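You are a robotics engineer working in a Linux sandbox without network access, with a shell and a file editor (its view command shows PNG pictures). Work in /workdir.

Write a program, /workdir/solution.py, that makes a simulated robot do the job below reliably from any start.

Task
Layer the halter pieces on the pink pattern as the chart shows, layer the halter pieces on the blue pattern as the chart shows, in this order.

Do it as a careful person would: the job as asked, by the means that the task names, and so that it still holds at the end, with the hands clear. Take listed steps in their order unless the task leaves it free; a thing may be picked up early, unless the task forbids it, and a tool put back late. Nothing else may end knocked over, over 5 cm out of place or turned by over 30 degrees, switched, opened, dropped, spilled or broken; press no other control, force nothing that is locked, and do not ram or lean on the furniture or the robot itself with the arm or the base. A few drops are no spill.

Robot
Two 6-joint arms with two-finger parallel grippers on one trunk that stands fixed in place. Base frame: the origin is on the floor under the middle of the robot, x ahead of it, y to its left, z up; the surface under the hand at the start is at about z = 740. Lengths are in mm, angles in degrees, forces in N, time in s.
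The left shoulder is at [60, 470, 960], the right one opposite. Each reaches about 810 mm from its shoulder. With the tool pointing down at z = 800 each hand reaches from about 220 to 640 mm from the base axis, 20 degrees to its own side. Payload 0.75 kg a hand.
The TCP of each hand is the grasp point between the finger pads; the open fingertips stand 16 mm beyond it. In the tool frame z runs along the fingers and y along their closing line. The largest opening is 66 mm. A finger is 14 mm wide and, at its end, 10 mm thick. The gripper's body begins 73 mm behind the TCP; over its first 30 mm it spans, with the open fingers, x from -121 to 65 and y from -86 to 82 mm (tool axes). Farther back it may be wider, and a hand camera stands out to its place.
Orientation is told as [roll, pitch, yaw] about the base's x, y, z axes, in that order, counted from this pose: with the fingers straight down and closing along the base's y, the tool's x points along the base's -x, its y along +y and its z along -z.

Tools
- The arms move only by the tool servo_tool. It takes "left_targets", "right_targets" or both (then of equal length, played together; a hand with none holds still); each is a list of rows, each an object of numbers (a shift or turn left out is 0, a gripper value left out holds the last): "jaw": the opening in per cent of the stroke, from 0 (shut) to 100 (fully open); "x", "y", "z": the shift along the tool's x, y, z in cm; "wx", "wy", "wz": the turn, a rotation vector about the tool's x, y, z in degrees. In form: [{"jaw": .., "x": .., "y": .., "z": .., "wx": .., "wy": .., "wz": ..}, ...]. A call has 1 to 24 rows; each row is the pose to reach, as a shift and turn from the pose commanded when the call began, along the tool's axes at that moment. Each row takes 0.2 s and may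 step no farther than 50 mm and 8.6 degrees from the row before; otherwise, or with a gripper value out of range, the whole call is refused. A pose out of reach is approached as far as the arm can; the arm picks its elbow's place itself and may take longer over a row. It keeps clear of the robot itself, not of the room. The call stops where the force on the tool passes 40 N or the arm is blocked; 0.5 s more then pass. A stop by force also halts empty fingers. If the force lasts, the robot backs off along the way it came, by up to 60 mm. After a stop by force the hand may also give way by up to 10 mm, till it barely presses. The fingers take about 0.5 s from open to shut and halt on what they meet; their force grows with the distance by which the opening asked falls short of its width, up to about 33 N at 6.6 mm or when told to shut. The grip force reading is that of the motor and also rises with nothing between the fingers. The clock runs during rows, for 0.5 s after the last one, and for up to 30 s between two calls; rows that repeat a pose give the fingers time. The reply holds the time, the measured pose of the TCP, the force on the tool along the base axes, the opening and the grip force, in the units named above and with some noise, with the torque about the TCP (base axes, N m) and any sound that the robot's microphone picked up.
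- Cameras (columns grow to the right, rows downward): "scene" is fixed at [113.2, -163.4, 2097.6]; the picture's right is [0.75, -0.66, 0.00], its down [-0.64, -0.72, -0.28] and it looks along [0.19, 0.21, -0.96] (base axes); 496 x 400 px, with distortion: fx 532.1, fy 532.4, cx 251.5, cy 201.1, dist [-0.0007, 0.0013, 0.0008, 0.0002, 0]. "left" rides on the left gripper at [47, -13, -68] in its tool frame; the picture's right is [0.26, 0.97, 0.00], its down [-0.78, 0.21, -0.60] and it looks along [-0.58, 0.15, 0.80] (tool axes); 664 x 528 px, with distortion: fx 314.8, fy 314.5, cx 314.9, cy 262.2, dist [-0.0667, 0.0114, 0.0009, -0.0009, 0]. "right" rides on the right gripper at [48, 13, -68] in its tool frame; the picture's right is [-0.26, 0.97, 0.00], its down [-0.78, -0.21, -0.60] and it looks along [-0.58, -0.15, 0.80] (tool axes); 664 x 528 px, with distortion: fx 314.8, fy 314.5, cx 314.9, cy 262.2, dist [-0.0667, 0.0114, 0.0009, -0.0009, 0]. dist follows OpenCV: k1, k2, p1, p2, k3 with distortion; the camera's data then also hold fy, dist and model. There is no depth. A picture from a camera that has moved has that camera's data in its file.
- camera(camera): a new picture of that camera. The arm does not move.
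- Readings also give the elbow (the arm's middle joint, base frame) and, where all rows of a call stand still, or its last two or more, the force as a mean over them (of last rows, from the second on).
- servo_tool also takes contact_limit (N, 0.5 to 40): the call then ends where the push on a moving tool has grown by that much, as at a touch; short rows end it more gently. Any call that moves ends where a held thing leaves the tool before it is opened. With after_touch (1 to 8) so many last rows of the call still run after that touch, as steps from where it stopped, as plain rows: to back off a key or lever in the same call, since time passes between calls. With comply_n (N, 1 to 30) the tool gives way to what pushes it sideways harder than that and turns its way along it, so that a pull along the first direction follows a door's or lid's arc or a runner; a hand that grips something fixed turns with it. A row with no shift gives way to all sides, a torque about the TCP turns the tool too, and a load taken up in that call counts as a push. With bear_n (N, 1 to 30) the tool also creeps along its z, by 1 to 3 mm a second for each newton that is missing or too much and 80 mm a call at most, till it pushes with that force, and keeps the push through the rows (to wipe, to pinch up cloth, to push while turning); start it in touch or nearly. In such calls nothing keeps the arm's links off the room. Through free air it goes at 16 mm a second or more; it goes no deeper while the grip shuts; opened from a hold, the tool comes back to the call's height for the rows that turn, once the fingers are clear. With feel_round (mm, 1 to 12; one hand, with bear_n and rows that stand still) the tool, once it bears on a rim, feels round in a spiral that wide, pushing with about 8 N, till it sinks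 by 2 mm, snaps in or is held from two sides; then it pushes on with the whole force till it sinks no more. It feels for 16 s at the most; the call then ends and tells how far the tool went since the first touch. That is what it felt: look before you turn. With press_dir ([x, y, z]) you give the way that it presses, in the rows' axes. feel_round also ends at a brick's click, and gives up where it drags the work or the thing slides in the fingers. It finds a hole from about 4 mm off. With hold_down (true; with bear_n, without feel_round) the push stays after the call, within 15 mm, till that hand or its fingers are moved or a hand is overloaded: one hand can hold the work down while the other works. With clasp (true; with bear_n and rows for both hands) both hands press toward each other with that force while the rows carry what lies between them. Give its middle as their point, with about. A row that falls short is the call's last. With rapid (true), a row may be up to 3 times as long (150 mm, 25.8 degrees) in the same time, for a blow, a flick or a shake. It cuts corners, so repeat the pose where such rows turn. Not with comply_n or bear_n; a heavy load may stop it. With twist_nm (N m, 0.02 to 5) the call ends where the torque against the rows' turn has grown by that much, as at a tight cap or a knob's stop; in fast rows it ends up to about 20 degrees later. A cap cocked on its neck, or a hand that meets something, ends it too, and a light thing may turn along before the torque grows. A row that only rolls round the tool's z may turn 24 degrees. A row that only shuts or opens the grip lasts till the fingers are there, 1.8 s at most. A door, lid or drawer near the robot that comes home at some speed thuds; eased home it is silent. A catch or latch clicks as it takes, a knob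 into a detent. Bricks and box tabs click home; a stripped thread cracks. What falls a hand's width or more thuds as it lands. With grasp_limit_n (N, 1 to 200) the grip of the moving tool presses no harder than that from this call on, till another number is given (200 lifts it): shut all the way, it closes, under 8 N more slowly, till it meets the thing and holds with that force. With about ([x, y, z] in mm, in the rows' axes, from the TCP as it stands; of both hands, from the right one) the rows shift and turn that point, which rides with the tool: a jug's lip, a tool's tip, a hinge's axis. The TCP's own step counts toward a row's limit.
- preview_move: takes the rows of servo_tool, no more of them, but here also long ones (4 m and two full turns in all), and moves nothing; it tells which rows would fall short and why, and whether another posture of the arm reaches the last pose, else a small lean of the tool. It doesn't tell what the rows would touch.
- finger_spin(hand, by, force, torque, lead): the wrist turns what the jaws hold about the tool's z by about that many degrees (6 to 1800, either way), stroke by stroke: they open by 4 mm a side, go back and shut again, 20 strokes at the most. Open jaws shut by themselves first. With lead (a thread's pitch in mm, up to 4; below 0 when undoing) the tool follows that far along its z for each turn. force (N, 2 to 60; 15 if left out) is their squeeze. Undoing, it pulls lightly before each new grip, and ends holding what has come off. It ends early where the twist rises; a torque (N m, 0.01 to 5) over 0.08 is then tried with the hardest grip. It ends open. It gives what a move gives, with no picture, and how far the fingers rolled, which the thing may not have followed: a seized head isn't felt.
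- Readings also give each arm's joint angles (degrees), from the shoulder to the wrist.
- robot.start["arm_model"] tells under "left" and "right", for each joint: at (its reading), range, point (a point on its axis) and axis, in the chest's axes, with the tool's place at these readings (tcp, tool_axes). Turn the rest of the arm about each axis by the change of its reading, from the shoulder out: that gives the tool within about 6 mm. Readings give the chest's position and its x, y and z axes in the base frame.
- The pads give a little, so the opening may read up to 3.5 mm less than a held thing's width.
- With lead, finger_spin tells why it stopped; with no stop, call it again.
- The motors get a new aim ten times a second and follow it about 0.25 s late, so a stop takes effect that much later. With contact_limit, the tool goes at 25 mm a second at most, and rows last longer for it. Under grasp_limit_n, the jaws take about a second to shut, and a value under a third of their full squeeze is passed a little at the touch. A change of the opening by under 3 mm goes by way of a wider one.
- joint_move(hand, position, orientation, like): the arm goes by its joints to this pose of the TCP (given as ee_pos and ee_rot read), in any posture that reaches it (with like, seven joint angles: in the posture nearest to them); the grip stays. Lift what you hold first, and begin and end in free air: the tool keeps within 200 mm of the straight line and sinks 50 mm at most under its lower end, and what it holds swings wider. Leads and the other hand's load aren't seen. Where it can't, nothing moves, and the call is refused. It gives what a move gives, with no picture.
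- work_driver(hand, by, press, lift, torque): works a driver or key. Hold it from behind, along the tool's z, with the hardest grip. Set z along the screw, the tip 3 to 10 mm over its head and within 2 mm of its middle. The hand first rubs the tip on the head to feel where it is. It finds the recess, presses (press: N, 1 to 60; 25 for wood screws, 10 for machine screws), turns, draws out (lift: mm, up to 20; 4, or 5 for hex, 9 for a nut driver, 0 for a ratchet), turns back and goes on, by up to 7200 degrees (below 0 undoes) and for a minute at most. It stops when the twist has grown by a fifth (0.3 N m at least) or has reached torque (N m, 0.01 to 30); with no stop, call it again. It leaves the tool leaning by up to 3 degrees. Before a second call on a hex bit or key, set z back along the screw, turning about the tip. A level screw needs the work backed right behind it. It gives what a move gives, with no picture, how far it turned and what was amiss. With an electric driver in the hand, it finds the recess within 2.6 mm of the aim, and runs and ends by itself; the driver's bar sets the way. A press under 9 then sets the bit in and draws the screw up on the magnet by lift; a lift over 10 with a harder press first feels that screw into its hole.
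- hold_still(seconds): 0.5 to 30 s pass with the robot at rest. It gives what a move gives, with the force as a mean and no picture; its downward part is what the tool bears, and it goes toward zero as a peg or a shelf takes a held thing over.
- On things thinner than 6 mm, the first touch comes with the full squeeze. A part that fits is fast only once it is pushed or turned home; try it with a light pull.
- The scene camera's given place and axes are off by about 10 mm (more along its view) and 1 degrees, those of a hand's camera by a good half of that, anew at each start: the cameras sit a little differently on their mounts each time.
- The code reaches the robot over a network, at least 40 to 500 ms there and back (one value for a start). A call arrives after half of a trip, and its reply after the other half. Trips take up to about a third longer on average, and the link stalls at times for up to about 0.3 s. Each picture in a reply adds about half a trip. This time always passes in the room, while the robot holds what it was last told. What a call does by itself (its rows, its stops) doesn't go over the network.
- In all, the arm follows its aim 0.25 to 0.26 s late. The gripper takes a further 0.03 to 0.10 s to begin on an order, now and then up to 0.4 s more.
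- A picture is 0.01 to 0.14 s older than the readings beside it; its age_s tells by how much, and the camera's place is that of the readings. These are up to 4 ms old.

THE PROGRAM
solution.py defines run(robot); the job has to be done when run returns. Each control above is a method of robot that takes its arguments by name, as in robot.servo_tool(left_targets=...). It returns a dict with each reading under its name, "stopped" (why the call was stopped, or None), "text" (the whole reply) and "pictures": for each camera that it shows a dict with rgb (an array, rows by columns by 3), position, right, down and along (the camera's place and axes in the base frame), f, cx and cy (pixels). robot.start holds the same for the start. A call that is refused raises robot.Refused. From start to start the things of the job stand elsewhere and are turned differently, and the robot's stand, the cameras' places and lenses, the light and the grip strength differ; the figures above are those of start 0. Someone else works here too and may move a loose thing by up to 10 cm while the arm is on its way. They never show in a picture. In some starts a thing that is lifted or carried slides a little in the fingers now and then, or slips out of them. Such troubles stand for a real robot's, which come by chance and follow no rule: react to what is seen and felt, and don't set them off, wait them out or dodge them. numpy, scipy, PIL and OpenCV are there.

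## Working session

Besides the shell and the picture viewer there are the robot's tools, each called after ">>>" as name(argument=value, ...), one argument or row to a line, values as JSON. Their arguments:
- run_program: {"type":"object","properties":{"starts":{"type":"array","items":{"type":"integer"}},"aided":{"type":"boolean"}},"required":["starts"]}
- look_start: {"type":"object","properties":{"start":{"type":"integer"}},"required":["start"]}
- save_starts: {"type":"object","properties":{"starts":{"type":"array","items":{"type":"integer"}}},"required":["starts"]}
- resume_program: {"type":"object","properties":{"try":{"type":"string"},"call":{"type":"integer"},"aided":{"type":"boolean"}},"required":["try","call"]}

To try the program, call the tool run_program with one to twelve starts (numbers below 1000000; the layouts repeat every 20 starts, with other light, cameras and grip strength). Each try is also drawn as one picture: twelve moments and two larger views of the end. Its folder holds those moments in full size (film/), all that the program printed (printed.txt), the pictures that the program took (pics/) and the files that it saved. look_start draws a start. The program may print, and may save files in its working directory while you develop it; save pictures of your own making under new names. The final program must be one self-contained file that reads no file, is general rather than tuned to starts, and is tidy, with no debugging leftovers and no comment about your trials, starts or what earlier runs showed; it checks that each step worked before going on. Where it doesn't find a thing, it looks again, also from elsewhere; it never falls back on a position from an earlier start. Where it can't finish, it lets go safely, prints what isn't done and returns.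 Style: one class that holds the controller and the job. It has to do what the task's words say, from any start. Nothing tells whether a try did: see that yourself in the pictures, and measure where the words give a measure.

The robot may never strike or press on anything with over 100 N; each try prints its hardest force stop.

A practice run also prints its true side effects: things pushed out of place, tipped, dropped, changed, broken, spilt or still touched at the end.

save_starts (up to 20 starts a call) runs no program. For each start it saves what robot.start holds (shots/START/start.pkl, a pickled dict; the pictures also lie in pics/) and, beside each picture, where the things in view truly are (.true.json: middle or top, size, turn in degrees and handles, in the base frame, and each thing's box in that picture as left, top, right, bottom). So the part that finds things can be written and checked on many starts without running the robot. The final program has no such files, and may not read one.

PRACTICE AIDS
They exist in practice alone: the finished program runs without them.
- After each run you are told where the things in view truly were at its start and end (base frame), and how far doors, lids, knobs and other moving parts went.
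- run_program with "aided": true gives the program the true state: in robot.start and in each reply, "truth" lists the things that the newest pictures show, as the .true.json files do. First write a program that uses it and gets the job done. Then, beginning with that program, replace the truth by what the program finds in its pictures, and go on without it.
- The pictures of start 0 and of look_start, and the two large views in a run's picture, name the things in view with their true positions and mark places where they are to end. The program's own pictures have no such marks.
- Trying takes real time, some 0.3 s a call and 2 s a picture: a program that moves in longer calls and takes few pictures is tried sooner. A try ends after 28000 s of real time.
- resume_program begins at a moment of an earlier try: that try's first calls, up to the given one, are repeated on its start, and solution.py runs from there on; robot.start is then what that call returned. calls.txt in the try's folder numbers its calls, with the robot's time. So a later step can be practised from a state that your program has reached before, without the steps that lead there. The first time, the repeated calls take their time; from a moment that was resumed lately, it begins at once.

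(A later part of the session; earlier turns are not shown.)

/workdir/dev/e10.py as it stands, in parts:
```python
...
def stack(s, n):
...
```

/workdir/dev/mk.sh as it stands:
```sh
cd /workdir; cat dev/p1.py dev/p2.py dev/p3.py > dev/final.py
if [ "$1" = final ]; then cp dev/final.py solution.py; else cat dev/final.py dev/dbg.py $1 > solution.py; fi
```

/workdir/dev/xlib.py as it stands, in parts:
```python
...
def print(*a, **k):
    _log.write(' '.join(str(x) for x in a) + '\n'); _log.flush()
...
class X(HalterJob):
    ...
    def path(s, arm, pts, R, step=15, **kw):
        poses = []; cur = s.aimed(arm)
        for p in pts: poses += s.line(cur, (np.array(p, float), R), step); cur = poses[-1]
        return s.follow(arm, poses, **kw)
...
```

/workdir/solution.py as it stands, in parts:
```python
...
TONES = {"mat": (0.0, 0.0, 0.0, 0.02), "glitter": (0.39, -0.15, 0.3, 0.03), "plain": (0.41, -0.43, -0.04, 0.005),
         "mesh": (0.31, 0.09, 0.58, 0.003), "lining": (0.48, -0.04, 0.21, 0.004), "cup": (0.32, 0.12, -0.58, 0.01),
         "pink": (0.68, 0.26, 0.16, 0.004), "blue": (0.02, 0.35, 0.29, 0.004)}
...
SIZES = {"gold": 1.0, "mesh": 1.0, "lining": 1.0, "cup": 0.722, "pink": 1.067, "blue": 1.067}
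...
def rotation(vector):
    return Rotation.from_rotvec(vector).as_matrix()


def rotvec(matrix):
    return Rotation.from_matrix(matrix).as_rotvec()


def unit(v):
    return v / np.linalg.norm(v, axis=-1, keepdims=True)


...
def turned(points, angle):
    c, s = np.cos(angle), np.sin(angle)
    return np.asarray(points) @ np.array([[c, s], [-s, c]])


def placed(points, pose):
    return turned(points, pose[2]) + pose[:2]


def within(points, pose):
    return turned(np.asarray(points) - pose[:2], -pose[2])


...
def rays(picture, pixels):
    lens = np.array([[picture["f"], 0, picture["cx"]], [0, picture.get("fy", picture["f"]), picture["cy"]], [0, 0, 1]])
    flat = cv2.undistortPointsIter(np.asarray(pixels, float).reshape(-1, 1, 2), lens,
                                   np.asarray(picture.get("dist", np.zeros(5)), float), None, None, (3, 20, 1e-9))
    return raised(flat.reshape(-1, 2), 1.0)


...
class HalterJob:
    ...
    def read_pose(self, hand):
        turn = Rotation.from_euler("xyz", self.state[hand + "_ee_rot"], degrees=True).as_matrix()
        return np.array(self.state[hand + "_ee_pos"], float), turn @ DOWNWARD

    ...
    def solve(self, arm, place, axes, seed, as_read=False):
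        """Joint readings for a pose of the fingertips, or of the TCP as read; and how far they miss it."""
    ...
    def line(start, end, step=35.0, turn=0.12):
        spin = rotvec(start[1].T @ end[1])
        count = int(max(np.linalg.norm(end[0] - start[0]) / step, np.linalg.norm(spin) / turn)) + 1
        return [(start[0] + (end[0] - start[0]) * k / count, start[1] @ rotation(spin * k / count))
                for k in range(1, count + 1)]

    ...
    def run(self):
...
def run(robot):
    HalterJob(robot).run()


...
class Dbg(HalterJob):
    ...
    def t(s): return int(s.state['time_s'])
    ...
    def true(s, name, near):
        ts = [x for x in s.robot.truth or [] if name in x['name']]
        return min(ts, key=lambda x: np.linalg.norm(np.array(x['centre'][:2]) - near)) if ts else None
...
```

```bash
cd /workdir && cat dev/p3.py && cat dev/dbg.py
```

```text
    # ---------------------------------------------------------------- taking hold

    def can_reach(self, arm, place, axes):
        q, miss = self.solve(arm, place, axes, arm.aim)
        if miss > 1:
            return False
        row = self.row(arm.command, *self.chain(arm, q)[:2], arm.jaw)
        return "fall short" not in self.robot.preview_move(**{arm.name + "_targets": [row]})["text"]

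    def stances(self, arm, point, yaw):
        """Yaws and pitches in which the hand reaches a point of the mat, the most upright and square first."""
        yaw = self.wound(arm, point, yaw)
        choices = sorted(((skew, pitch) for skew in (0, 8, -8, 16, -16) for pitch in range(24, -40, -6)),
                         key=lambda choice: 1.3 * abs(choice[0]) + abs(choice[1]))
        return [(yaw + skew, pitch) for skew, pitch in np.radians(choices)
                if self.stretch(arm, raised(point, MAT_Z), tool_axes(yaw + skew, pitch)) < REACH - 5]

    def land(self, arm, point, axes):
        """Lowers the fingertips till they bear lightly on the mat."""
        self.move(arm, raised(point, MAT_Z + 14), axes, step=20)
        self.settle(arm, 1.5, 1)
        for height in (8, 3.5):
            self.move(arm, raised(point, MAT_Z + height), axes, step=4)
        force = arm.name + "_wrist_force"
        free, give = self.state[force][2], np.clip((self.outward(arm, point)[0] / 330) ** 2, 0.6, 2.5)
        for _ in range(14):
            place, turn = self.tip_pose(arm)
            step = max(0.7 * (place[2] - MAT_Z - 0.5), give)
            arm.aim = arm.aim + self.solve(arm, place - step * UP, turn, arm.q)[0] - arm.q
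            stopped = self.send(arm, [(*self.led(arm), arm.jaw)])
            height = self.tip_pose(arm)[0][2]
            if place[2] - height > 0.5 * step and height > MAT_Z + 1.5:
                free = self.state[force][2]
            if stopped or (self.state[force][2] - free > 4 and place[2] - height < 0.3 * step):
                return

    def stack_under(self, point):
        """The stack that open fingers at a point would come down on, if any."""
        for stack in self.stacks.values():
            border = placed(OUTLINE * SIZES[stack.colour], stack.pose).astype(np.float32)
            if cv2.pointPolygonTest(border, tuple(map(float, point)), True) > -6:
                return stack
        return None

    def pinch(self, arm, thing, station, facing=1):
        """Takes a piece by its apex, with a finger on the mat to either side, so that it rises between them.

        The hand faces the way the apex points, or with facing -1 the other way. Returns where it grips the piece.
        """
        soft, pose = thing.kind != "cup", thing.pose
        apex, ahead = placed(APEX * SIZES[thing.kind], pose), turned([1, 0], pose[2])
        distance, bearing = self.outward(arm, apex)
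        creep = turned([np.interp(distance, [400, 560, 660], [0.5, 2, 5]), 0], bearing)
        stances = self.stances(arm, apex - station * ahead, pose[2] + (facing < 0) * np.pi)
        if not stances:
            raise GiveUp(f"the {thing.kind} piece is out of reach")
        self.cross(arm, np.r_[max(apex[0], STAND_X + 70), apex[1], 860, stances[0]], jaw=48 if soft else STROKE, rest=0)
        for stance in stances:
            axes = tool_axes(*stance)
            edge = 6 * axes[:2, 2] @ ahead  # a leaning fingertip meets the cloth with its edge
            point = apex - (station - edge) * ahead - creep
            if self.can_reach(arm, raised(point, MAT_Z - 1), axes):
                break
        else:
            raise GiveUp(f"the {thing.kind} piece lies too near the robot")
        self.travel(arm, np.r_[max(point[0], STAND_X + 50), point[1], 830, stance], np.r_[point, 789, stance], rest=0)

        stack = self.stack_under(point)
        if stack is None:
            self.land(arm, point, axes)
            miss = within(self.tip_pose(arm)[0][:2] - point - 0.6 * creep, np.r_[0, 0, pose[2]])
            if abs(miss[0]) > 2 or abs(miss[1]) > 3.5:
                point = point - 0.8 * turned(miss, pose[2])
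                self.land(arm, point, axes)
        else:
            self.move(arm, raised(point + creep, self.top_of(stack) + 8), axes, step=10)
            self.move(arm, raised(point + creep, self.top_of(stack) + 1), axes, step=3)
            self.settle(arm)
        for count in range(5):
            self.grip(arm, 0, grasp_limit_n=200 if soft else 10)
            if count and self.state[arm.name + "_grasp_force"] > (14 if soft else 7):
                break
        place = self.tip_pose(arm)[0]
        stopped = self.move(arm, place + 14 * UP, axes, step=6)
        depth = (apex - place[:2]) @ ahead + edge
        if stopped or depth < 4 or self.state[arm.name + "_opening"] < 0.8:
            self.move(arm, place + 4 * UP, axes, step=6)
            self.let_go(arm)
            raise GiveUp(f"the fingers got no firm hold of the {thing.kind} piece")
        arm.load, self.plan[thing.blob] = thing.kind, list(TONES).index("mat")
        return SimpleNamespace(at=within(place[:2], pose), skew=wrap(stance[0] - pose[2]), pitch=stance[1],
                               height=place[2] - (self.top_of(stack) if stack else MAT_Z))

    def let_go(self, arm, opening=30.0, forward=6.0, rise=45.0):
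        """Opens, and draws the fingers up and a little the way the hand faces."""
        arm.load = None
        self.grip(arm, opening)
        away = raised(turned([forward, 0], arm.turn[0]), rise)
        self.travel(arm, np.r_[self.aimed(arm)[0] + away, arm.turn], step=12, rest=0)

    # ---------------------------------------------------------------- turning a piece over

    def free_lane(self, arm, piece, stack):
        """Poses through which to drag a piece so that, turned over its base, it lands in the open and within reach."""
        room = ndimage.distance_transform_edt(self.shows("mat")) * PLAN_CELL
        level = ndimage.distance_transform_edt(ndimage.binary_closing(self.shows("mat", *PATTERNS), iterations=3)) * PLAN_CELL

        def lack(field, points, wanted):
            cells = np.moveaxis((points - PLAN_CORNER) / PLAN_CELL, -1, 0)
            return np.mean(np.clip(1 - ndimage.map_coordinates(field, cells, order=1) / wanted, 0, 1))

        border, home = rim(OUTLINE, 40)[0], placed(APEX, stack.pose)
        fingers = APEX + [[x, y] for x in (-8, 12, 32) for y in (-30, 0, 30)]
        lanes = []
        for bend in np.radians(np.arange(-90, 91, 15)):
            for run in np.arange(0, 240, 20):
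                if run < 70 * abs(bend):
                    continue
                headings = piece.pose[2] + np.linspace(0, bend, 13)
                steps = run / 12 * np.column_stack([np.cos(headings), np.sin(headings)])
                axles = placed(AXLE, piece.pose) + np.cumsum(steps, axis=0) - steps[0]
                track = [np.r_[at - turned(AXLE, angle), angle] for at, angle in zip(axles, headings)]
                hands = np.array([placed([TOW_LEAD, 0], pose) for pose in track])
                over = np.r_[placed(-2 * APEX - [10, 0], track[-1]), headings[-1] + np.pi]
                last = placed([0, 0], over)
                turns = [abs(wrap(over[2] - self.outward(arm, at)[1])) for at in (hands[-1], last)]
                cramped = any(at[0] < STAND_X + 45 or self.outward(arm, at)[0] < 190 for at in hands[1:]) and run > 0
                if cramped or max(turns) > WRIST_TURN:
                    continue
                flip = self.stretch(arm, raised(last, MAT_Z + 30), tool_axes(over[2], FLIP_PITCH))
                tow = self.stretch(arm, raised(hands[-1], MAT_Z + TOW_HEIGHT), tool_axes(over[2]))
                apex = placed(APEX, over)
                carry = min(max(self.outward(hand, at)[0] for at in (apex, home)) for hand in self.arms.values())
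                blocked = (3 * lack(room, placed(fingers, over), 12) + 2 * lack(level, placed(border, over), 6)
                           + np.mean([lack(level, placed(border[border[:, 0] < -20], pose), 4) for pose in track]))
                strain = max(flip - REACH, 0) + max(tow - REACH, 0) + 0.5 * max(carry - 560, 0)
                lanes.append((300 * blocked + strain + 10 * abs(bend) + 0.03 * run, track))
        if not lanes:
            raise GiveUp("there is no room to turn the gold piece over")
        return min(lanes, key=lambda lane: lane[0])[1]

    def turn_over(self, piece, stack):
        """Drags a piece to a free lane and turns it there like a page. Returns the pose that it should then have."""
        arm = self.nearest_arm(placed(APEX, piece.pose))
        self.park(self.other(arm))
        self.pinch(arm, piece, station=7.0, facing=-1)
        track, (yaw, pitch, _) = self.free_lane(arm, piece, stack), arm.turn
        yaw -= wrap(yaw - piece.pose[2] - np.pi) + piece.pose[2]
        self.travel(arm, *[np.r_[placed([TOW_LEAD, 0], pose), MAT_Z + TOW_HEIGHT, yaw + pose[2], pitch * share]
                           for pose, share in zip(track[::2], np.linspace(1, 0, 7))], step=11)
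        end = track[-1]
        arc = ((-30, 68, 0.25), (30, 62, 0.75), (60, 45, 1), (85, 28, 1))
        self.travel(arm, *[np.r_[placed(-APEX - [past, 0], end), MAT_Z + height, yaw + end[2], FLIP_PITCH * share]
                           for past, height, share in arc], step=10)
        self.let_go(arm, opening=50, forward=30, rise=42)
        return np.r_[placed(-2 * APEX - [15, 0], end), wrap(end[2] + np.pi)]

    # ---------------------------------------------------------------- laying

    def find_stack(self, view, stack):
        """Finds a stack again by its top, in case it has been moved."""
        self.draw_plan(view)
        found = self.things(LAYERS[stack.layers - 1] if stack.layers else stack.colour)
        top = min(found, key=lambda thing: np.linalg.norm(thing.middle - stack.pose[:2]), default=None)
        if top is not None and np.linalg.norm(top.middle - stack.pose[:2]) < 130:
            self.fit_thing(view, top, stack.pose[2], self.top_of(stack))
            if top.fit > 0.6 and (not stack.layers or np.linalg.norm(top.pose[:2] - stack.pose[:2]) > 12):
                stack.pose = top.pose

    def watch(self, arm, stack):
        """Sets the other hand's camera beside a stack. Returns a function that takes a view from there."""
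        eye = self.other(arm)
        x, y = placed([-74, -152 * arm.side], stack.pose)
        forward = max(STAND_X + 60 - x, 0)
        self.cross(eye, [x + forward, y, 941, 0, forward / 150, arm.side * np.radians(35)], jaw=STROKE, rest=2)
        first = self.look(eye)
        self.find_stack(first, stack)
        return lambda: self.view_of(eye, self.robot.camera(camera=eye.name)["pictures"][eye.name], first.place, first.axes)

    @staticmethod
    def worst_miss(pose, stack):
        return np.linalg.norm(within(placed(OUTLINE, pose), stack.pose) - OUTLINE, axis=1).max()

    def draw_in(self, arm, hold, stack):
        """Spreads a hanging piece by dragging it over the stand's top, and draws it from there toward the stack."""
        def on_axis(x, z, pitch=0.0):
            y = stack.pose[1] + (x - stack.pose[0]) * np.tan(stack.pose[2])
            return np.array([x, y, z, stack.pose[2] + hold.skew, pitch])

        self.travel(arm, on_axis(STAND_X + 90, CARRY_Z), on_axis(STAND_X + 75, STAND_Z + 94), step=20, rest=0)
        self.travel(arm, on_axis(STAND_X + 40, STAND_Z + 60), on_axis(STAND_X - 60, STAND_Z + 60), step=10)
        take_view = self.watch(arm, stack)

        # The piece's base must leave the stand before its middle lies down, so the hand stays higher for a near stack.
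        pitch, home = max(hold.pitch, np.radians(-12)), placed(hold.at, stack.pose)[0]
        high = np.interp(home, [STAND_X + 170, STAND_X + 215], [22, 0])
        self.travel(arm, on_axis(STAND_X + 5, STAND_Z + 58), on_axis(STAND_X + 45, STAND_Z + 32),
                    on_axis(STAND_X + 75, STAND_Z - 13 + high), on_axis(STAND_X + 130, STAND_Z - 37 + high, pitch),
                    on_axis(max(home - 52, STAND_X + 147), self.top_of(stack) + 9 + high * 0.7, pitch), step=9, rest=2)
        return take_view

    def steer(self, arm, hold, face, stack, take_view):
        """Drags a piece home on a stack, swinging the hand out to bring its base in line. Returns its last fit."""
        def slack(height):
            return np.interp(height, [10, 25, 50], [0, 5, 21])

        floor, grip = self.top_of(stack), np.array([hold.at[0] + 3, 0])
        length, home = grip[0] - AXLE[0], AXLE[0] - 1.2
        axle = within(self.tip_pose(arm)[0][:2], stack.pose) * [1, 0] - [length, 0]
        rests = [32, 18, 8, 2, 0, 0]
        while True:
            tip = self.tip_pose(arm)[0]
            way = tip[:2] - placed(axle, stack.pose)
            angle, lift = np.arctan2(way[1], way[0]), tip[2] - floor
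            guess = np.r_[tip[:2] - turned([hold.at[0] - slack(lift), 0], angle), angle]
            found = self.fit_held(take_view(), face, stack, guess, lift)
            axle, held = within([placed(AXLE, found.pose), placed(grip, found.pose)], stack.pose)
            short = home - axle[0]
            rests = [rest for rest in rests if rest < max(short - 3, 1)]
            if not rests or found.fit < 0.2 or (len(rests) == 1 and short < 1 and abs(held[1]) < 1):
                return found
            rest = rests.pop(0)
            swing = np.clip(-axle[1] * (length / max(short - 4, 8) - 0.5), -22, 22) if rest > 2 else 0.0
            lead = np.sqrt(length ** 2 - (swing - axle[1]) ** 2)
            first, last = axle[0] + np.clip(short - rest, 0, 3), max(home - rest, axle[0])
            height = 9 if rest > 2 else 5
            stops = [np.r_[tip[:2] + turned([x + lead + slack(lift) - slack(z), swing] - held, stack.pose[2]), floor + z, arm.turn]
                     for x, z in ((first, (lift + height) / 2), (last, height))]
            self.travel(arm, *stops, step=5, rest=2)

    def lay(self, arm, piece, stack):
        """Takes a piece of cloth to a stack, and lets go only when it lies flat and in place there."""
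        hold = self.pinch(arm, piece, station=8.0)
        for allowed in (3.2, 3.8, 4.5, 6.0):
            place, (yaw, pitch, _) = self.aimed(arm)[0], arm.turn
            peel = ((15, 21, 1), (40, 71, 0.7), (60, CARRY_Z - place[2], 0.3))
            self.travel(arm, *[np.r_[place + raised(turned([-back, 0], yaw - hold.skew), rise), yaw, pitch * share]
                               for back, rise, share in peel], step=14, rest=0)
            found = self.steer(arm, hold, piece.face, stack, self.draw_in(arm, hold, stack))
            if found.fit > 0.5 and found.filled > 0.85 and self.worst_miss(found.pose, stack) < allowed:
                break
        self.let_go(arm)

    def set_cup(self, arm, cup, stack):
        """Carries the cup level, and sets it down in the middle of a stack."""
        size, hold = SIZES["cup"], self.pinch(arm, cup, station=10.0)
        self.travel(arm, np.r_[self.aimed(arm)[0][:2], 850, arm.turn], step=15, rest=0)
        take_view = self.watch(arm, stack)
        goal = np.r_[placed(0.7 * (1 - size) * CENTROID, stack.pose), stack.pose[2]]
        floor = self.top_of(stack) + hold.height
        stop = np.r_[placed(hold.at, goal), floor + 7, goal[2] + hold.skew, hold.pitch]
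        self.travel(arm, stop + [0, 0, 850 - stop[2], 0, 0], stop + [0, 0, 25, 0, 0], step=25, rest=0)
        self.travel(arm, stop, step=6, rest=2)
        self.settle(arm)
        z = self.tip_pose(arm)[0][2] - hold.height + 2
        found = self.fit_outline(take_view(), "cup", size, goal, lambda *_: z, spans=(14, 7, 3, 2, 2), part=0.7)
        self.travel(arm, stop - [0, 0, 3, 0, 0], step=3)
        self.let_go(arm, opening=60, forward=0)

    # ---------------------------------------------------------------- the job

    def choose(self, kind, stack):
        """The loose thing of a kind that belongs to a stack: as many as are needed, and of them the nearest to it."""
        others = [other for other in self.stacks.values() if other is not stack and kind in LAYERS[other.layers:]]
        for _ in range(2):
            found = self.loose(kind)[:1 + len(others)]
            if len(found) > len(others):
                break
            self.survey()
        if not found:
            raise GiveUp(f"no loose {kind} piece is to be seen")
        return min(found, key=lambda thing: np.linalg.norm(thing.middle - stack.pose[:2])
                   - sum(np.linalg.norm(thing.middle - other.pose[:2]) for other in others))

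    def lies_on(self, arm, kind, stack):
        """Looks whether a piece lies flat and in place on top of a stack."""
        view = self.look_at(arm, placed(CENTROID, stack.pose))
        size, z = SIZES[kind], self.top_of(stack) + CLOTH_THICKNESS
        goal = np.r_[placed(0.7 * (1 - size) * CENTROID, stack.pose), stack.pose[2]]
        found = self.fit_outline(view, FACES[kind][-1], size, goal, lambda *_: z)
        miss = np.linalg.norm(placed(OUTLINE * size, found.pose) - placed(OUTLINE * size, goal), axis=1).max()
        return found.fit > 0.45 and miss < (12 if kind == "cup" else 8)

    def add_layer(self, stack):
        kind = LAYERS[stack.layers]
        near, heading, trouble = self.choose(kind, stack).middle, stack.pose[2], None
        for _ in range(6):
            home = placed(APEX, stack.pose)
            try:
                piece = self.locate(kind, near, heading)
                near, heading = piece.middle, piece.pose[2]
                if piece.face == "glitter":
                    pose = self.turn_over(piece, stack)
                    near, heading = placed(CENTROID, pose), pose[2]
                    continue
                arm = self.nearest_arm(placed(APEX * SIZES[kind], piece.pose), home)
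                self.park(self.other(arm))
                (self.set_cup if kind == "cup" else self.lay)(arm, piece, stack)
                if self.lies_on(arm, kind, stack):
                    stack.layers += 1
                    return
                trouble = "it did not come to lie flat and in place"
            except GiveUp as reason:
                trouble = reason
                self.free_hands()
                self.survey()
            near = self.choose(kind, stack).middle
        raise GiveUp(trouble or "it would not turn over")

    def free_hands(self):
        """Sets down what a hand still holds, over the mat, and takes both hands out of the way."""
        for arm in sorted(self.arms.values(), key=lambda arm: not arm.load):
            self.start_afresh(arm)
            if arm.load and self.state[arm.name + "_opening"] > 0.6:
                x, y = np.maximum(self.aimed(arm)[0][:2], [STAND_X + 130, -np.inf])
                self.cross(arm, np.r_[x, y, 900, arm.turn], rest=0)
                self.travel(arm, np.r_[x + 40, y, 830], np.r_[x + 110, y, 790], step=15)
            if arm.load or arm.jaw < 20:
                self.let_go(arm)
            self.park(arm)

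    def run(self):
        try:
            self.survey(first=True)
            for colour in PATTERNS:
                pattern = self.locate(colour, self.choose_pattern(colour).middle)
                self.stacks[colour] = SimpleNamespace(colour=colour, pose=pattern.pose, layers=0)
            for stack in self.stacks.values():
                while stack.layers < len(LAYERS):
                    self.add_layer(stack)
        except (GiveUp, self.robot.Refused) as reason:
            print(f"Stopped: {reason}.")
        try:
            self.free_hands()
        except (GiveUp, self.robot.Refused) as reason:
            print(f"The hands may not be clear: {reason}.")
        for colour in PATTERNS:
            missing = LAYERS[self.stacks[colour].layers if colour in self.stacks else 0:]
            print(f"Not done on the {colour} pattern: {', '.join(missing)}." if missing else f"The {colour} pattern is layered.")

    def choose_pattern(self, colour):
        if not self.loose(colour):
            self.survey()
        if not self.loose(colour):
            raise GiveUp(f"the {colour} pattern is not to be seen")
        return self.loose(colour)[0]


def run(robot):
    HalterJob(robot).run()


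# ======== development layer
import pickle, time, traceback
np.set_printoptions(precision=1, suppress=True, linewidth=170)
_log = open('log.txt', 'w')
def log(*a): _log.write(' '.join(str(x) for x in a) + '\n'); _log.flush()
PAL = np.array([[60,120,60],[0,215,255],[0,128,128],[255,255,255],[150,190,240],[40,40,40],[200,100,255],[255,150,60],[128,0,128]], np.uint8)
class Spy:
    def __init__(s, robot): s.r = robot; s.start = robot.start; s.truth = robot.start.get('truth'); s.Refused = robot.Refused
    def camera(s, **k):
        r = s.r.camera(**k); s.truth = r.get('truth'); return r
    def __getattr__(s, n): return getattr(s.r, n)
deg = lambda a: round(float(np.degrees(a)), 1)
class Dbg(HalterJob):
    n = 0; cur = None
    def t(s): return int(s.state['time_s'])
    def keep(s, view, tag, **more):
        s.n += 1; cv2.imwrite(f'x_{s.n:03d}_{tag}_{view.arm.name}.png', view.picture['rgb'][:, :, ::-1])
        pic = {k: v for k, v in view.picture.items() if k != 'rgb'}
        pickle.dump(dict(pic=pic, place=view.place, axes=view.axes, hand=view.arm.name, shift=view.arm.expected[21:], truth=s.robot.truth, stacks={k: vars(v).copy() for k, v in s.stacks.items()}, **more), open(f'x_{s.n:03d}_{tag}_{view.arm.name}.pkl', 'wb'))
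    def plan_pic(s, tag): s.n += 1; cv2.imwrite(f'p_{s.n:03d}_{tag}.png', PAL[s.plan][::-1, ::-1]); np.save(f'p_{s.n:03d}_{tag}.npy', s.plan.astype(np.int8))
    def true(s, name, near):
        ts = [x for x in s.robot.truth or [] if name in x['name']]
        return min(ts, key=lambda x: np.linalg.norm(np.array(x['centre'][:2]) - near)) if ts else None
    def send(s, arm, poses, **o):
        r = super().send(arm, poses, **o)
        if r: log('  STOP', arm.name, s.t(), r[:130], s.tip_pose(arm)[0])
        return r
    def grip(s, arm, opening, **o):
        super().grip(arm, opening, **o); s.gs = getattr(s, 'gs', 0) + bool(s.state['stopped'])
        if s.state['stopped'] and 'passed its limit at 40' not in s.state['stopped']: log('  GRIPSTOP', s.state['stopped'][:120])
    def survey(s, first=False):
        super().survey(first); s.plan_pic('survey')
        log('survey', s.t(), [len(a.sightings) for a in s.arms.values()], [a.expected[15:17] for a in s.arms.values()], ' '.join(f"{k[:4]}{len(s.loose(k))}" for k in SIZES))
    def look_at(s, *a, **k): s.cur = super().look_at(*a, **k); return s.cur
    def locate(s, kind, near, heading=0.0, arm=None):
        n0 = s.t()
        try: t = super().locate(kind, near, heading, arm)
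        finally: s.keep(s.cur, 'see' + kind)
        log(f' see {t.face} {s.cur.arm.name[0]} {t.pose[:2]} {deg(t.pose[2])} fit {t.fit:.2f} {t.filled:.2f} t{n0}'); return t
    def pinch(s, arm, thing, station, facing=1):
        s.gs = 0; s.lands = 0; h = super().pinch(arm, thing, station, facing)
        log(f"  pinch {arm.name[0]} {h.at - APEX*SIZES[thing.kind]} h {h.height:.1f} pitch {deg(h.pitch)} skew {deg(wrap(h.skew, np.pi))} o {s.state[arm.name + '_opening']} lands {s.lands} stops {s.gs}"); return h
    def land(s, *a): s.lands += 1; super().land(*a)
    def free_lane(s, arm, piece, stack):
        tr = super().free_lane(arm, piece, stack); s.plan_pic('lane'); log('  lane bend', deg(tr[-1][2] - tr[0][2]), 'to', tr[-1][:2], 'over', placed(-2*APEX - [15, 0], tr[-1])); return tr
    def draw_in(s, *a):
        s.trail = []; return super().draw_in(*a)
    def fit_held(s, view, face, stack, guess, lift):
        f = super().fit_held(view, face, stack, guess, lift); s.keep(view, 'held' + face, guess=guess, lift=lift, face=face, colour=stack.colour)
        a, g = within([placed(AXLE, f.pose), placed([70, 0], f.pose)], stack.pose); s.trail.append(f"{a[0] + 45:.0f}/{a[1]:+.1f}/{g[1]:+.0f} f{f.fit*100:.0f},{f.filled*100:.0f}"); return f
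    def steer(s, arm, hold, face, stack, take_view):
        try: f = super().steer(arm, hold, face, stack, take_view)
        finally: log('  steer', ' | '.join(s.trail))
        log(f"  held {within(f.pose[:2], stack.pose)} {deg(f.pose[2] - stack.pose[2])} worst {s.worst_miss(f.pose, stack):.1f}"); return f
    def find_stack(s, view, stack):
        p = stack.pose.copy(); super().find_stack(view, stack); s.keep(view, 'back')
        if (p != stack.pose).any(): log('  stack moved', stack.pose[:2] - p[:2], deg(stack.pose[2] - p[2]))
    def fit_outline(s, view, face, size, *a, **k):
        s.last = super().fit_outline(view, face, size, *a, **k)
        if k.get('part') == 0.7: s.keep(view, 'heldcup', z=a[1](0, 0), goal=a[0]); log(f"  cupheld {within(s.last.pose[:2], a[0])} {deg(s.last.pose[2] - a[0][2])} f {s.last.fit:.2f} {s.last.filled:.2f}")
        return s.last
    def lies_on(s, arm, kind, stack):
        ok = super().lies_on(arm, kind, stack); f = s.last; s.keep(s.cur, 'done' + kind); t = s.true(kind, stack.pose[:2]); p = s.true(stack.colour, stack.pose[:2])
        tr = f"true {np.array(t['centre'][:2]) - p['centre'][:2] + [17, 0]} top {t['top_z']}" if t and p else ''
        log(f"RESULT {stack.colour} {kind} {ok} {within(f.pose[:2], stack.pose)} {deg(f.pose[2] - stack.pose[2])} f {f.fit:.2f} {f.filled:.2f} {tr} t{s.t()}"); return ok
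    def free_hands(s):
        e = traceback.format_exc()
        if 'GiveUp' in e or 'Dropped' in e: log('TROUBLE', e.strip().split('\n')[-1][-170:])
        super().free_hands()
def run(robot):
    try: Dbg(Spy(robot)).run()
    except Exception: log(traceback.format_exc()[-900:])
```

```bash
cd /workdir && cat dev/fake.py tmp/t.py; ls dev/sim shots shots/1 shots/1/pics runs; cat dev/mont.py dev/crop.py dev/show.sh
```

```text
"""A kinematic stand-in for the robot, to catch plain errors before a run."""
import pickle, sys, copy, numpy as np, os
from scipy.spatial.transform import Rotation
class Fake:
    class Refused(Exception): pass
    def __init__(s, n, mod):
        s.start = pickle.load(open(f'/workdir/shots/{n}/start.pkl', 'rb')); s.m = mod; s.j = mod.HalterJob(s); s.state = dict(s.start); s.t = 0
        import json, glob
        s.start['truth'] = s.truth = json.load(open(glob.glob(f'/workdir/shots/{n}/pics/*scene*.true.json')[0]))['things']; s.start.setdefault('stopped', None)
        s.cmd = {h: s.j.read_pose(h) for h in ('left', 'right')}; s.q = {h: s.j.arms[h].home for h in s.cmd}
    def servo_tool(s, left_targets=None, right_targets=None, **o):
        h = 'left' if left_targets else 'right'; rows = left_targets or right_targets; p0, R0 = s.cmd[h]; arm = s.j.arms[h]; assert len(rows) <= 24
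        for r in rows:
            p = p0 + R0 @ (10*np.array([r.get(k, 0) for k in 'xyz'])); R = R0 @ s.m.rotation(np.radians([r.get('w' + k, 0) for k in 'xyz'])); s.t += 0.2
            s.q[h] = s.j.solve(arm, p, R, s.q[h], as_read=True)[0]; jaw = r.get('jaw', 0)
        s.cmd[h] = p, R; s.t += 0.8; st = dict(s.state); low = max(0, 750 - (p + 16*R[:, 2])[2]); p = p + [0, 0, low]
        st.update({h + '_ee_pos': p.tolist(), h + '_ee_rot': Rotation.from_matrix(R @ s.m.DOWNWARD).as_euler('xyz', degrees=True).tolist(), h + '_opening': max(1.5, jaw*0.66), h + '_grasp_force': 25. if jaw < 1 else 0., h + '_wrist_force': [0, 0, 4*low],
                   h + '_joint angles': np.degrees(np.insert(s.q[h], 2, 0)).tolist(), 'time_s': s.t, 'stopped': None, 'text': ''}); s.state = st; return st
    def camera(s, camera):
        pic = dict(s.start['pictures'][camera])
        if camera != 'scene':
            arm = s.j.arms[camera]; p, R = s.cmd[camera]; A = R @ arm.mount_axes; pic.update(position=p + R @ arm.mount, right=A[:, 0], down=A[:, 1], along=A[:, 2], rgb=pic['rgb']*0 + 90)
        return dict(pictures={camera: pic}, truth=s.truth)
    def preview_move(s, **k): return dict(text='every row is in reach')
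import sys; sys.path[:0]=['/workdir','/workdir/dev']
import solution as m, fake, numpy as np
r=fake.Fake(int(sys.argv[1]),m)
m.X.find_fingertips=lambda *a:1
m.run(r); print(r.t)
dev/sim:
cloth.py
hang0.pkl
hang1.pkl
hang2.pkl
hang3.pkl
hang4.pkl
hang5.pkl
hang6.pkl
hang7.pkl
lib.py
pin0.pkl
pin3.pkl
t1.py
t2.py
t3.py
t4.py
t5.py
t6.py
t7.py
u1.py
u2.py

runs:
002_start2
003_start2
004_start16
005_start2
006_start2
007_start2
008_start2
008_start22
008_start42
008_start7
009_start1
009_start3
009_start4
009_start5
009_start6
009_start8
010_start1
010_start3
010_start4
010_start5
010_start6
011_start1
011_start3
011_start4
012_start1
012_start3
012_start4
012_start5
013_start1
013_start3
013_start4
013_start5
014_start1
014_start3
014_start4
014_start5
015_start10
015_start4
015_start5
015_start6
015_start8
015_start9
016_start5
016_start6
017_start10
017_start4
017_start5
017_start6
017_start8
017_start9
018_start1
018_start10
018_start3
018_start4
018_start5
018_start6
018_start8
018_start9
019_start15
019_start3
019_start4
019_start5
019_start6
019_start8
020_start3
020_start4
020_start5
020_start6
020_start8
020_start9
021_start0
021_start1
021_start15
021_start16
021_start2
021_start3
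021_start4
021_start5

shots:
0
1
10
11
12
13
14
15
16
17
18
19
2
3
4
5
6
7
8
9

shots/1:
pics
start.pkl

shots/1/pics:
000_left.json
000_left.png
000_left.true.json
000_right.json
000_right.png
000_right.true.json
000_scene.json
000_scene.png
000_scene.true.json
import sys,cv2,numpy as np,glob,os
# usage: mont.py out cols scale files...
out,cols,scale=sys.argv[1],int(sys.argv[2]),float(sys.argv[3])
ims=[]
for f in sys.argv[4:]:
    a=cv2.imread(f)
    if 'left' in os.path.basename(f) or 'right' in os.path.basename(f): a=cv2.rotate(a,cv2.ROTATE_180)
    a=cv2.resize(a,(int(664*scale),int(528*scale)),interpolation=cv2.INTER_AREA if scale<1 else cv2.INTER_CUBIC)
    cv2.putText(a,os.path.basename(f)[:-4],(4,16),0,0.5,(0,255,255),1)
    ims.append(a)
while len(ims)%cols: ims.append(np.zeros_like(ims[0]))
cv2.imwrite(out,np.vstack([np.hstack(ims[i:i+cols]) for i in range(0,len(ims),cols)]))
import sys,cv2,numpy as np,os
# crop.py out cols scale x0 y0 x1 y1 files   (crop after rotating)
out,cols,scale=sys.argv[1],int(sys.argv[2]),float(sys.argv[3]); x0,y0,x1,y1=map(int,sys.argv[4:8]); ims=[]
for f in sys.argv[8:]:
    a=cv2.imread(f)
    if 'left' in os.path.basename(f) or 'right' in os.path.basename(f): a=cv2.rotate(a,cv2.ROTATE_180)
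    a=cv2.resize(a[y0:y1,x0:x1],None,fx=scale,fy=scale,interpolation=cv2.INTER_AREA if scale<1 else cv2.INTER_CUBIC)
    a=(255*(a/255.)**0.8).astype(np.uint8)
    cv2.putText(a,f.split('/')[-2][4:].replace('start','s')+' '+os.path.basename(f)[2:-4],(4,14),0,0.45,(0,255,255),1); ims.append(a)
while len(ims)%cols: ims.append(np.zeros_like(ims[0]))
cv2.imwrite(out,np.vstack([np.hstack(ims[i:i+cols]) for i in range(0,len(ims),cols)]))
cd /workdir; date; d=$(ls -d runs/* | tail -1); echo $d; cut -c1-${3:-190} $d/printed.txt | head -${2:-45}; python3 dev/mont.py tmp/a.png ${1:-4} ${4:-0.7} $d/x_*.png
```

```bash
cd /workdir && cat shots/1/pics/000_scene.true.json | head -c 2500; echo; cat shots/1/pics/000_left.json; ls runs/021_* | head -50; nproc; free -g
```

```text
{"time_s": 0.0, "things": [{"name": "gold piece", "centre": [330.0, 316.0, 750.0], "corners": [[376.0, 243.0, 750.0], [379.0, 382.0, 750.0], [349.0, 383.0, 750.0], [238.0, 316.0, 750.0]], "top_z": 750.0, "box": [177, 129, 218, 157]}, {"name": "gold piece", "centre": [505.0, -30.0, 750.0], "corners": [[525.0, -97.0, 750.0], [555.0, -97.0, 750.0], [551.0, 42.0, 750.0], [413.0, -30.0, 750.0]], "top_z": 750.0, "box": [250, 199, 312, 243]}, {"name": "mesh piece", "centre": [471.0, 143.0, 750.0], "corners": [[425.0, 70.0, 750.0], [563.0, 143.0, 750.0], [451.0, 210.0, 750.0], [422.0, 209.0, 750.0]], "top_z": 750.0, "box": [249, 162, 295, 196]}, {"name": "mesh piece", "centre": [294.0, -376.0, 750.0], "corners": [[275.0, -443.0, 750.0], [386.0, -376.0, 750.0], [248.0, -303.0, 750.0], [245.0, -443.0, 750.0]], "top_z": 750.0, "box": [179, 338, 259, 403]}, {"name": "lining piece", "centre": [295.0, -30.0, 750.0], "corners": [[275.0, -97.0, 750.0], [387.0, -30.0, 750.0], [249.0, 43.0, 750.0], [245.0, -97.0, 750.0]], "top_z":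 750.0, "box": [178, 211, 239, 257]}, {"name": "lining piece", "centre": [470.0, -203.0, 750.0], "corners": [[451.0, -270.0, 750.0], [562.0, -203.0, 750.0], [425.0, -130.0, 750.0], [421.0, -270.0, 750.0]], "top_z": 750.0, "box": [258, 257, 327, 314]}, {"name": "triangle cup", "centre": [476.0, 316.0, 763.0], "corners": [[458.0, 267.0, 751.0], [540.0, 316.0, 751.0], [444.0, 367.0, 751.0], [441.0, 270.0, 751.0]], "top_z": 777.0, "box": [261, 136, 276, 146]}, {"name": "triangle cup", "centre": [476.0, -376.0, 763.0], "corners": [[443.0, -427.0, 751.0], [540.0, -376.0, 751.0], [457.0, -328.0, 751.0], [441.0, -330.0, 751.0]], "top_z": 777.0, "box": [282, 334, 340, 387]}, {"name": "pink pattern", "centre": [312.0, 143.0, 751.0], "size": [156.0, 160.0, 4.0], "yaw": -90.0, "tilt": 0, "foot_top_z": [749.0, 753.0], "box": [175, 166, 226, 205]}, {"name": "blue pattern", "centre": [312.0, -203.0, 751.0], "size": [156.0, 160.0, 4.0], "yaw": -90.0, "tilt": 0, "foot_top_z": [749.0, 753.0], "box": [176, 264, 250, 328]}, {"name": "green work board", "centre": [400.0, -30.0, 744.0], "size": [880.0, 370.0, 9.0], "yaw": -90.0, "tilt": 0, "foot_top_z": [740.0, 749.0], "box": [167, 121, 379, 403]}, {"name": "black thumb nut", "centre": [715.0, -230.0, 1175.0], "size": [25.0, 24.0, 12.0], "yaw": -90.0, "tilt": 0, "foot_top_z": [1169.0, 1181.0], "box": [458, 103, 478, 117]}, {"name": "black thumb nut", "centre": [715.0, -290.0, 1175.0], "size": [25.0, 24.0, 12.0], "yaw": 
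{"position": [233.7, 58.2, 1147.0], "right": [-0.2531, 0.9674, 0.0136], "down": [0.7811, 0.196, 0.5929], "along": [0.5708, 0.1608, -0.8052], "f": 314.8, "cx": 314.9, "cy": 262.2, "fy": 314.5, "dist": [-0.0667, 0.0114, 0.0009, -0.0009, 0], "model": "radial", "age_s": 0.038}runs/021_start0:
calls.txt
film.png
log.txt
printed.txt
solution.py
v_00_pink.pkl
v_01_blue.pkl
v_02_gold.pkl
v_18_golddone.pkl
v_19_mesh.pkl
v_28_meshdone.pkl
v_29_lining.pkl
v_38_liningdone.pkl
v_39_gold.pkl
v_55_golddone.pkl
v_56_mesh.pkl
v_65_meshdone.pkl
v_66_lining.pkl
v_75_liningdone.pkl
w_06_pink_gold00.pkl
w_08_pink_gold03.pkl
w_11_pink_gold10.pkl
w_13_pink_gold11.pkl
w_15_pink_gold12.pkl
w_17_pink_gold13.pkl
w_21_pink_mesh00.pkl
w_23_pink_mesh01.pkl
w_25_pink_mesh02.pkl
w_27_pink_mesh03.pkl
w_31_pink_lining00.pkl
w_33_pink_lining01.pkl
w_35_pink_lining02.pkl
w_37_pink_lining03.pkl
w_42_blue_gold00.pkl
w_44_blue_gold03.pkl
w_48_blue_gold10.pkl
w_50_blue_gold11.pkl
w_52_blue_gold12.pkl
w_54_blue_gold13.pkl
x_00_pink_left.png
x_01_blue_right.png
x_02_gold_left.png
x_03_Y2_scene.png
x_04_Y2b_scene.png
x_05_gold0_left.png
x_06_gold0_right.png
x_07_gold3_left.png
x_08_gold3_right.png
x_09_Y1_scene.png
2
               total        used        free      shared  buff/cache   available
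Mem:               3           0           3           0           0           3
Swap:              0           0           0
```

```bash
cd /workdir && cat > dev/fake.py <<'EOF'
"""A kinematic stand-in for the robot with flat synthetic pictures, to catch plain errors before a run."""
import pickle, sys, copy, numpy as np, os, json, glob, cv2
from scipy.spatial.transform import Rotation
class Fake:
    class Refused(Exception): pass
    def __init__(s, n, mod):
        s.start = pickle.load(open(f'/workdir/shots/{n}/start.pkl', 'rb')); s.m = m = mod; s.j = mod.HalterJob(s); s.state = dict(s.start); s.t = 0; s.calls = 0; s.pics = 0
        s.truth = json.load(open(glob.glob(f'/workdir/shots/{n}/pics/*scene*.true.json')[0]))['things']; s.start.setdefault('stopped', None)
        s.cmd = {h: s.j.read_pose(h) for h in ('left', 'right')}; s.q = {h: s.j.arms[h].home for h in s.cmd}; s.jaw = {h: 100 for h in s.cmd}; s.held = {h: None for h in s.cmd}
        s.b = b = np.array([t for t in s.truth if 'board' in t['name']][0]['centre'][:2]); s.items = []
        for kind, face, off, ang in [('pink', 'pink', (-88, 173), 0), ('blue', 'blue', (-88, -173), 0), ('gold', 'glitter', (-88, 346), np.pi), ('gold', 'glitter', (88, 0), np.pi), ('mesh', 'mesh', (88, 173), 0), ('mesh', 'mesh', (-88, -346), 0),
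                                     ('lining', 'lining', (-88, 0), 0), ('lining', 'lining', (88, -173), 0), ('cup', 'cup', (88, 346), 0), ('cup', 'cup', (88, -346), 0)]:
            s.items.append(dict(kind=kind, face=face, pose=np.r_[b + off, ang], up=False))
        s.dirs = {}
    def tip(s, h): p, R = s.cmd[h]; return p + R @ s.m.TIP
    def step(s, h, before):
        m = s.m; it = s.held[h]; tip = s.tip(h)
        if it is None: return
        if it['kind'] == 'cup':
            yaw = np.arctan2(*(-s.cmd[h][1][1::-1, 0])); a = yaw + it['rel']; it['pose'] = np.r_[tip[:2] - m.turned(it['at'], a), a]; return
        if tip[2] > 880: it['up'] = True; return
        if it['up']:
            if tip[0] < 200: return
            if tip[2] < 800: it['up'] = False; it['pose'] = np.r_[tip[:2] - [it['at'][0] - 15, -4], 0.03]
            return
        if it['face'] == 'glitter':
            loc = m.within(tip[:2], it['pose'])
            if loc[0] < -110: it['face'] = 'plain'; it['pose'] = np.r_[m.placed([-160, 0], it['pose']), it['pose'][2] + np.pi]; s.held[h] = None; return
        L = it['at'][0] + 45 - np.interp(tip[2] - 752, [10, 25, 50, 60, 200], [0, 5, 21, 29, 29]); ax = m.placed(m.AXLE, it['pose']); d = tip[:2] - ax
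        if np.linalg.norm(d) > L and m.within(tip[:2], it['pose'])[0] > -30:
            a = np.arctan2(d[1], d[0]); ax = tip[:2] - L*m.unit(d); it['pose'] = np.r_[ax - m.turned(m.AXLE, a), a]
    def servo_tool(s, left_targets=None, right_targets=None, **o):
        m = s.m; s.calls += 1
        h = 'left' if left_targets else 'right'; rows = left_targets or right_targets; p0, R0 = s.cmd[h]; arm = s.j.arms[h]; assert len(rows) <= 24
        last = p0, R0
        for r in rows:
            json.dumps(r)
            p = p0 + R0 @ (10*np.array([r.get(k, 0) for k in 'xyz'])); R = R0 @ m.rotation(np.radians([r.get('w' + k, 0) for k in 'xyz'])); s.t += 0.2
            assert np.linalg.norm(p - last[0]) <= 50 and np.degrees(np.linalg.norm(m.rotvec(last[1].T @ R))) < 8.6; last = p, R
            s.q[h] = s.j.solve(arm, p, R, s.q[h], as_read=True)[0]; jaw = r.get('jaw', 0); assert 0 <= jaw <= 100.0001
            b = s.tip(h); s.cmd[h] = p, R; s.step(h, b)
            if jaw < 1 and s.jaw[h] >= 1:
                for it in s.items[:1:-1]:
                    if np.linalg.norm(m.placed(m.APEX*m.SIZES[it['kind']], it['pose']) - s.tip(h)[:2]) < 25:
                        s.held[h] = it; it['at'] = m.within(s.tip(h)[:2], it['pose']); it['rel'] = it['pose'][2] - np.arctan2(*(-R[1::-1, 0])); s.items = [x for x in s.items if x is not it] + [it]; break
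            if jaw >= 1: s.held[h] = None
            s.jaw[h] = jaw
        s.t += 0.8; st = dict(s.state); low = max(0, 749 - (p + 16*R[:, 2])[2]); p = p + [0, 0, low]; s.real = {**getattr(s, 'real', {}), h: (p, R)}
        st.update({h + '_ee_pos': p.tolist(), h + '_ee_rot': Rotation.from_matrix(R @ m.DOWNWARD).as_euler('xyz', degrees=True).tolist(), h + '_opening': max(1.5, jaw*0.66), h + '_grasp_force': 25. if jaw < 1 else 0., h + '_wrist_force': [0, 0, 4*low],
                   h + '_joint angles': np.degrees(np.insert(s.q[h], 2, 0)).tolist(), 'time_s': s.t, 'stopped': None, 'text': ''}); s.state = st; return st
    def texture(s):
        m = s.m; k = 2; tex = np.zeros((1000*k, 1600*k, 3), np.uint8); tex[:] = (150, 140, 130); px = lambda P: np.rint(((np.asarray(P) - [0, -800])*k)[..., ::-1]*8).astype(np.int32)
        mat = np.array([86., 114, 100]); cv2.fillPoly(tex, [px(s.b + np.array([[-185, -440], [185, -440], [185, 440], [-185, 440]]))], mat.tolist(), shift=3)
        for x in np.arange(-9, 10)*19.95: cv2.line(tex, tuple(px(s.b + [x, -438]).tolist()), tuple(px(s.b + [x, 438]).tolist()), (mat*1.3).tolist(), 2, cv2.LINE_AA, 3)
        for y in np.arange(-21, 22)*19.96: cv2.line(tex, tuple(px(s.b + [-183, y]).tolist()), tuple(px(s.b + [183, y]).tolist()), (mat*1.3).tolist(), 2, cv2.LINE_AA, 3)
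        for it in s.items:
            if it['up']: continue
            rg, bg, g, _ = m.TONES[it['face']]; col = (mat + 5)*np.exp([rg + g, g, bg + g]) - 5
            cv2.fillPoly(tex, [px(m.placed(m.OUTLINE*m.SIZES[it['kind']], it['pose']))], np.minimum(col, 255).tolist(), shift=3)
        return tex
    def camera(s, camera):
        m = s.m; s.pics += 1; pic = dict(s.start['pictures'][camera])
        arm = s.j.arms[camera]; p, R = getattr(s, 'real', {}).get(camera, s.cmd[camera]); A = R @ arm.mount_axes; at = p + R @ arm.mount
        if camera not in s.dirs: s.dirs[camera] = m.rays(pic, np.stack(np.meshgrid(np.arange(664), np.arange(528)), -1)).reshape(528, 664, 3)
        d = s.dirs[camera] @ A.T; hit = at + d*((749 - at[2])/np.minimum(d[..., 2:], -1e-3))
        rgb = cv2.remap(cv2.GaussianBlur(s.texture(), (0, 0), 1), ((hit[..., 1] + 800)*2).astype(np.float32), (hit[..., 0]*2).astype(np.float32), cv2.INTER_LINEAR, borderValue=(150, 140, 130))
        pic.update(position=at, right=A[:, 0], down=A[:, 1], along=A[:, 2], rgb=rgb)
        return dict(pictures={camera: pic}, truth=None)
    def preview_move(s, **k): return dict(text='every row is in reach')
EOF
cat > tmp/t.py <<'EOF'
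import sys, os, time; sys.path[:0]=['/workdir','/workdir/dev']
d = f'/workdir/tmp/w{sys.argv[1]}'; os.system(f'rm -rf {d}; mkdir -p {d}'); os.chdir(d)
import solution as m, fake, numpy as np
r=fake.Fake(int(sys.argv[1]),m)
m.HalterJob.find_fingertips=lambda *a:1
t0=time.time(); m.run(r); print(open('log.txt').read()); print(r.t, r.calls, r.pics, time.time()-t0)
EOF
sh dev/mk.sh; OMP_NUM_THREADS=1 timeout 550 python tmp/t.py 1
```

```text
The pink pattern is layered.
The blue pattern is layered.
survey 48 [8, 8] [array([0., 0.]), array([0., 0.])] gold2 mesh2 lini2 cup2 pink1 blue1
 see pink l [311.4 142.5] -0.0 fit 0.88 1.00 t48
 see blue r [ 311.3 -202.4] 0.0 fit 0.87 1.00 t53
 see glitter l [311.8 315.8] 180.0 fit 0.99 1.00 t58
  pinch l [-6.6 -0.3] h -0.0 pitch 0.0 skew 0.0 o 1.5 lands 1 stops 0
  lane bend 0.0 to [311.8 315.8] over [476.8 315.7]
 see plain l [471.8 315.6] -0.3 fit 0.98 1.00 t93
  pinch l [-9.5  0.5] h -0.0 pitch 0.0 skew 0.0 o 1.5 lands 1 stops 0
  stack moved [-0.3 -1.1] -0.1
  steer -52/-0.1/-0 f74,90 | -34/-0.3/+1 f74,87 | -20/-0.1/+1 f71,94 | -10/-0.1/+0 f71,94 | -3/+0.3/+0 f71,95 | -1/+0.3/+0 f71,91
  held [-1.2  0.2] -0.0 worst 1.3
RESULT pink gold True [-0.3  0.1] -0.0 f 0.67 0.89  t152
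 see mesh l [487.7 142.8] 0.0 fit 0.98 1.00 t152
  pinch l [-10.1   1.8] h -0.4 pitch -6.0 skew 0.0 o 1.5 lands 1 stops 0
  steer -52/-1.4/-2 f72,100 | -33/-0.6/+4 f76,98 | -20/-1.1/+1 f77,99 | -10/-0.6/+8 f83,100 | -4/-1.7/+1 f79,100 | -2/-0.5/-0 f96,100
  held [-1.7 -0.5] -0.0 worst 1.8
RESULT pink mesh True [-0.5  3.4] 0.1 f 0.93 1.00  t212
 see lining r [311.7 -29.8] 0.0 fit 0.99 1.00 t212
  pinch l [-8.8  3.2] h -0.8 pitch -12.0 skew 0.0 o 1.5 lands 1 stops 0
  steer -52/-1.4/-1 f70,92 | -33/-0.5/+3 f71,88 | -20/-3.0/-0 f55,99 | -11/-1.1/+21 f58,100 | -5/-0.9/+2 f80,100 | -2/-1.6/-2 f92,100 | -2/-1.5/-2 f93,99
  held [-2.3 -1.7] -0.2 worst 3.1
RESULT pink lining True [-0.8  3.4] 0.4 f 0.89 0.99  t283
 see cup l [487.7 315.7] 0.0 fit 0.97 1.00 t283
  pinch l [-12.3   0.7] h -0.0 pitch 0.0 skew 0.0 o 1.5 lands 1 stops 0
  cupheld [-3.4 -3.1] -0.4 f 0.72 0.90
RESULT pink cup True [-3.2  1.5] 0.2 f 0.64 0.87  t327
 see glitter r [487.5 -30. ] -180.0 fit 0.99 1.00 t327
  pinch r [-5.7  1.7] h -0.0 pitch 0.0 skew 0.0 o 1.5 lands 1 stops 0
  lane bend -30.0 to [284.7  53.2] over [427.6 -29.2]
 see plain r [435.2 -30.9] -28.6 fit 0.99 1.00 t365
  pinch r [-7.2 -3.3] h -1.2 pitch -18.0 skew 0.0 o 1.5 lands 1 stops 0
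  stack moved [-0.4  1.2] 0.2
  steer -52/+2.9/+0 f73,81 | -34/+1.6/-7 f72,77 | -20/+1.0/-5 f73,81 | -10/+0.3/-7 f71,77 | -3/+0.1/+1 f66,69 | -1/+0.1/-0 f67,71
  held [-1.3 -0.1] -0.3 worst 1.7
  stack moved [0.  0.1] -0.1
  steer -52/+2.7/+0 f75,81 | -34/+1.4/-6 f72,77 | -20/+1.0/-4 f72,85 | -10/+0.1/-8 f71,81 | -3/+0.2/+1 f70,71 | -1/+0.1/-0 f70,69
  held [-1.3  0. ] -0.1 worst 1.4
  stack moved [-0.1  0.1] 0.1
  steer -52/+2.7/+0 f74,81 | -34/+1.4/-6 f72,77 | -20/+1.0/-4 f72,77 | -10/+0.3/-7 f71,93 | -3/+0.2/+1 f68,71 | -2/+0.2/-0 f69,70
  held [-1.5 -0. ] -0.3 worst 1.9
  stack moved [0. 0.] -0.1
  steer -52/+2.6/+0 f74,81 | -34/+1.3/-6 f71,77 | -20/+1.0/-4 f72,91 | -10/+0.2/-8 f72,95 | -3/+0.2/+1 f67,69 | -1/+0.2/-0 f68,80
  held [-1.4  0.1] -0.1 worst 1.5
RESULT blue gold True [-0.3  0.3] -0.3 f 0.67 0.93  t514
 see mesh r [ 311.8 -375.8] 0.1 fit 0.98 1.00 t514
  pinch r [-8.5 -0.1] h -0.0 pitch 0.0 skew 0.0 o 1.5 lands 1 stops 0
  steer -52/+4.3/+2 f73,100 | -34/+2.5/-9 f77,97 | -20/+1.6/-7 f75,99 | -10/+0.9/-12 f81,100 | -4/+2.4/+2 f86,100 | -2/+1.8/+1 f91,100 | -2/+1.6/-0 f83,100
  held [-1.6  0.8] -0.9 worst 3.4
  steer -52/+4.2/+1 f73,100 | -34/+2.5/-9 f77,97 | -20/+1.6/-8 f74,98 | -10/+0.9/-11 f81,100 | -4/+2.3/+1 f86,100 | -2/+1.8/+1 f92,100
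  held [-2.2  1.4] -0.4 worst 3.4
RESULT blue mesh True [-1.1 -2.4] -0.7 f 0.87 1.00  t606
 see lining r [ 487.7 -202.8] -0.0 fit 0.99 1.00 t606
  pinch r [-10.   -1.1] h -0.0 pitch 0.0 skew 0.0 o 1.5 lands 1 stops 0
  steer -52/+4.2/+1 f69,87 | -33/+2.5/-9 f73,91 | -20/+1.4/-8 f69,94 | -10/+2.0/-10 f63,96 | -4/+3.2/+2 f86,100 | -2/+3.0/+2 f75,100 | -2/+3.2/+0 f77,100
  held [-2.1  2. ] -1.5 worst 5.4
  steer -52/+4.2/+1 f70,92 | -33/+2.2/-9 f72,83 | -20/+1.5/-6 f70,94 | -10/+2.4/-10 f60,96 | -4/+3.5/+2 f86,100 | -2/+2.5/+2 f80,100 | -2/+2.7/+1 f80,100
  held [-2.5  1.8] -1.1 worst 4.9
  steer -52/+4.2/+1 f69,92 | -33/+2.3/-9 f73,86 | -20/+1.3/-7 f71,94 | -10/+2.4/-9 f61,98 | -4/+3.6/+2 f86,100 | -2/+2.6/+2 f78,100 | -2/+2.8/+0 f76,100
  held [-2.2  1.7] -1.3 worst 5.0
  steer -52/+4.2/+1 f70,92 | -33/+2.3/-9 f72,83 | -20/+1.3/-7 f70,94 | -10/+2.7/-8 f61,98 | -4/+3.7/+1 f87,100 | -2/+3.5/+3 f73,100 | -1/+3.9/-2 f66,99
  held [-1.4  1.7] -2.8 worst 6.8
RESULT blue lining True [-0.2 -3.3] -1.3 f 0.74 0.98  t762
 see cup r [ 487.8 -375.8] 0.0 fit 0.97 1.00 t762
  pinch r [-12.2  -0.4] h 0.0 pitch 0.0 skew 0.0 o 1.5 lands 1 stops 0
  cupheld [-3.8  3.8] 0.5 f 0.68 0.75
RESULT blue cup True [-3.2 -1.1] -0.0 f 0.63 0.89  t806

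808.6000000000257 371 137 101.17270588874817
```

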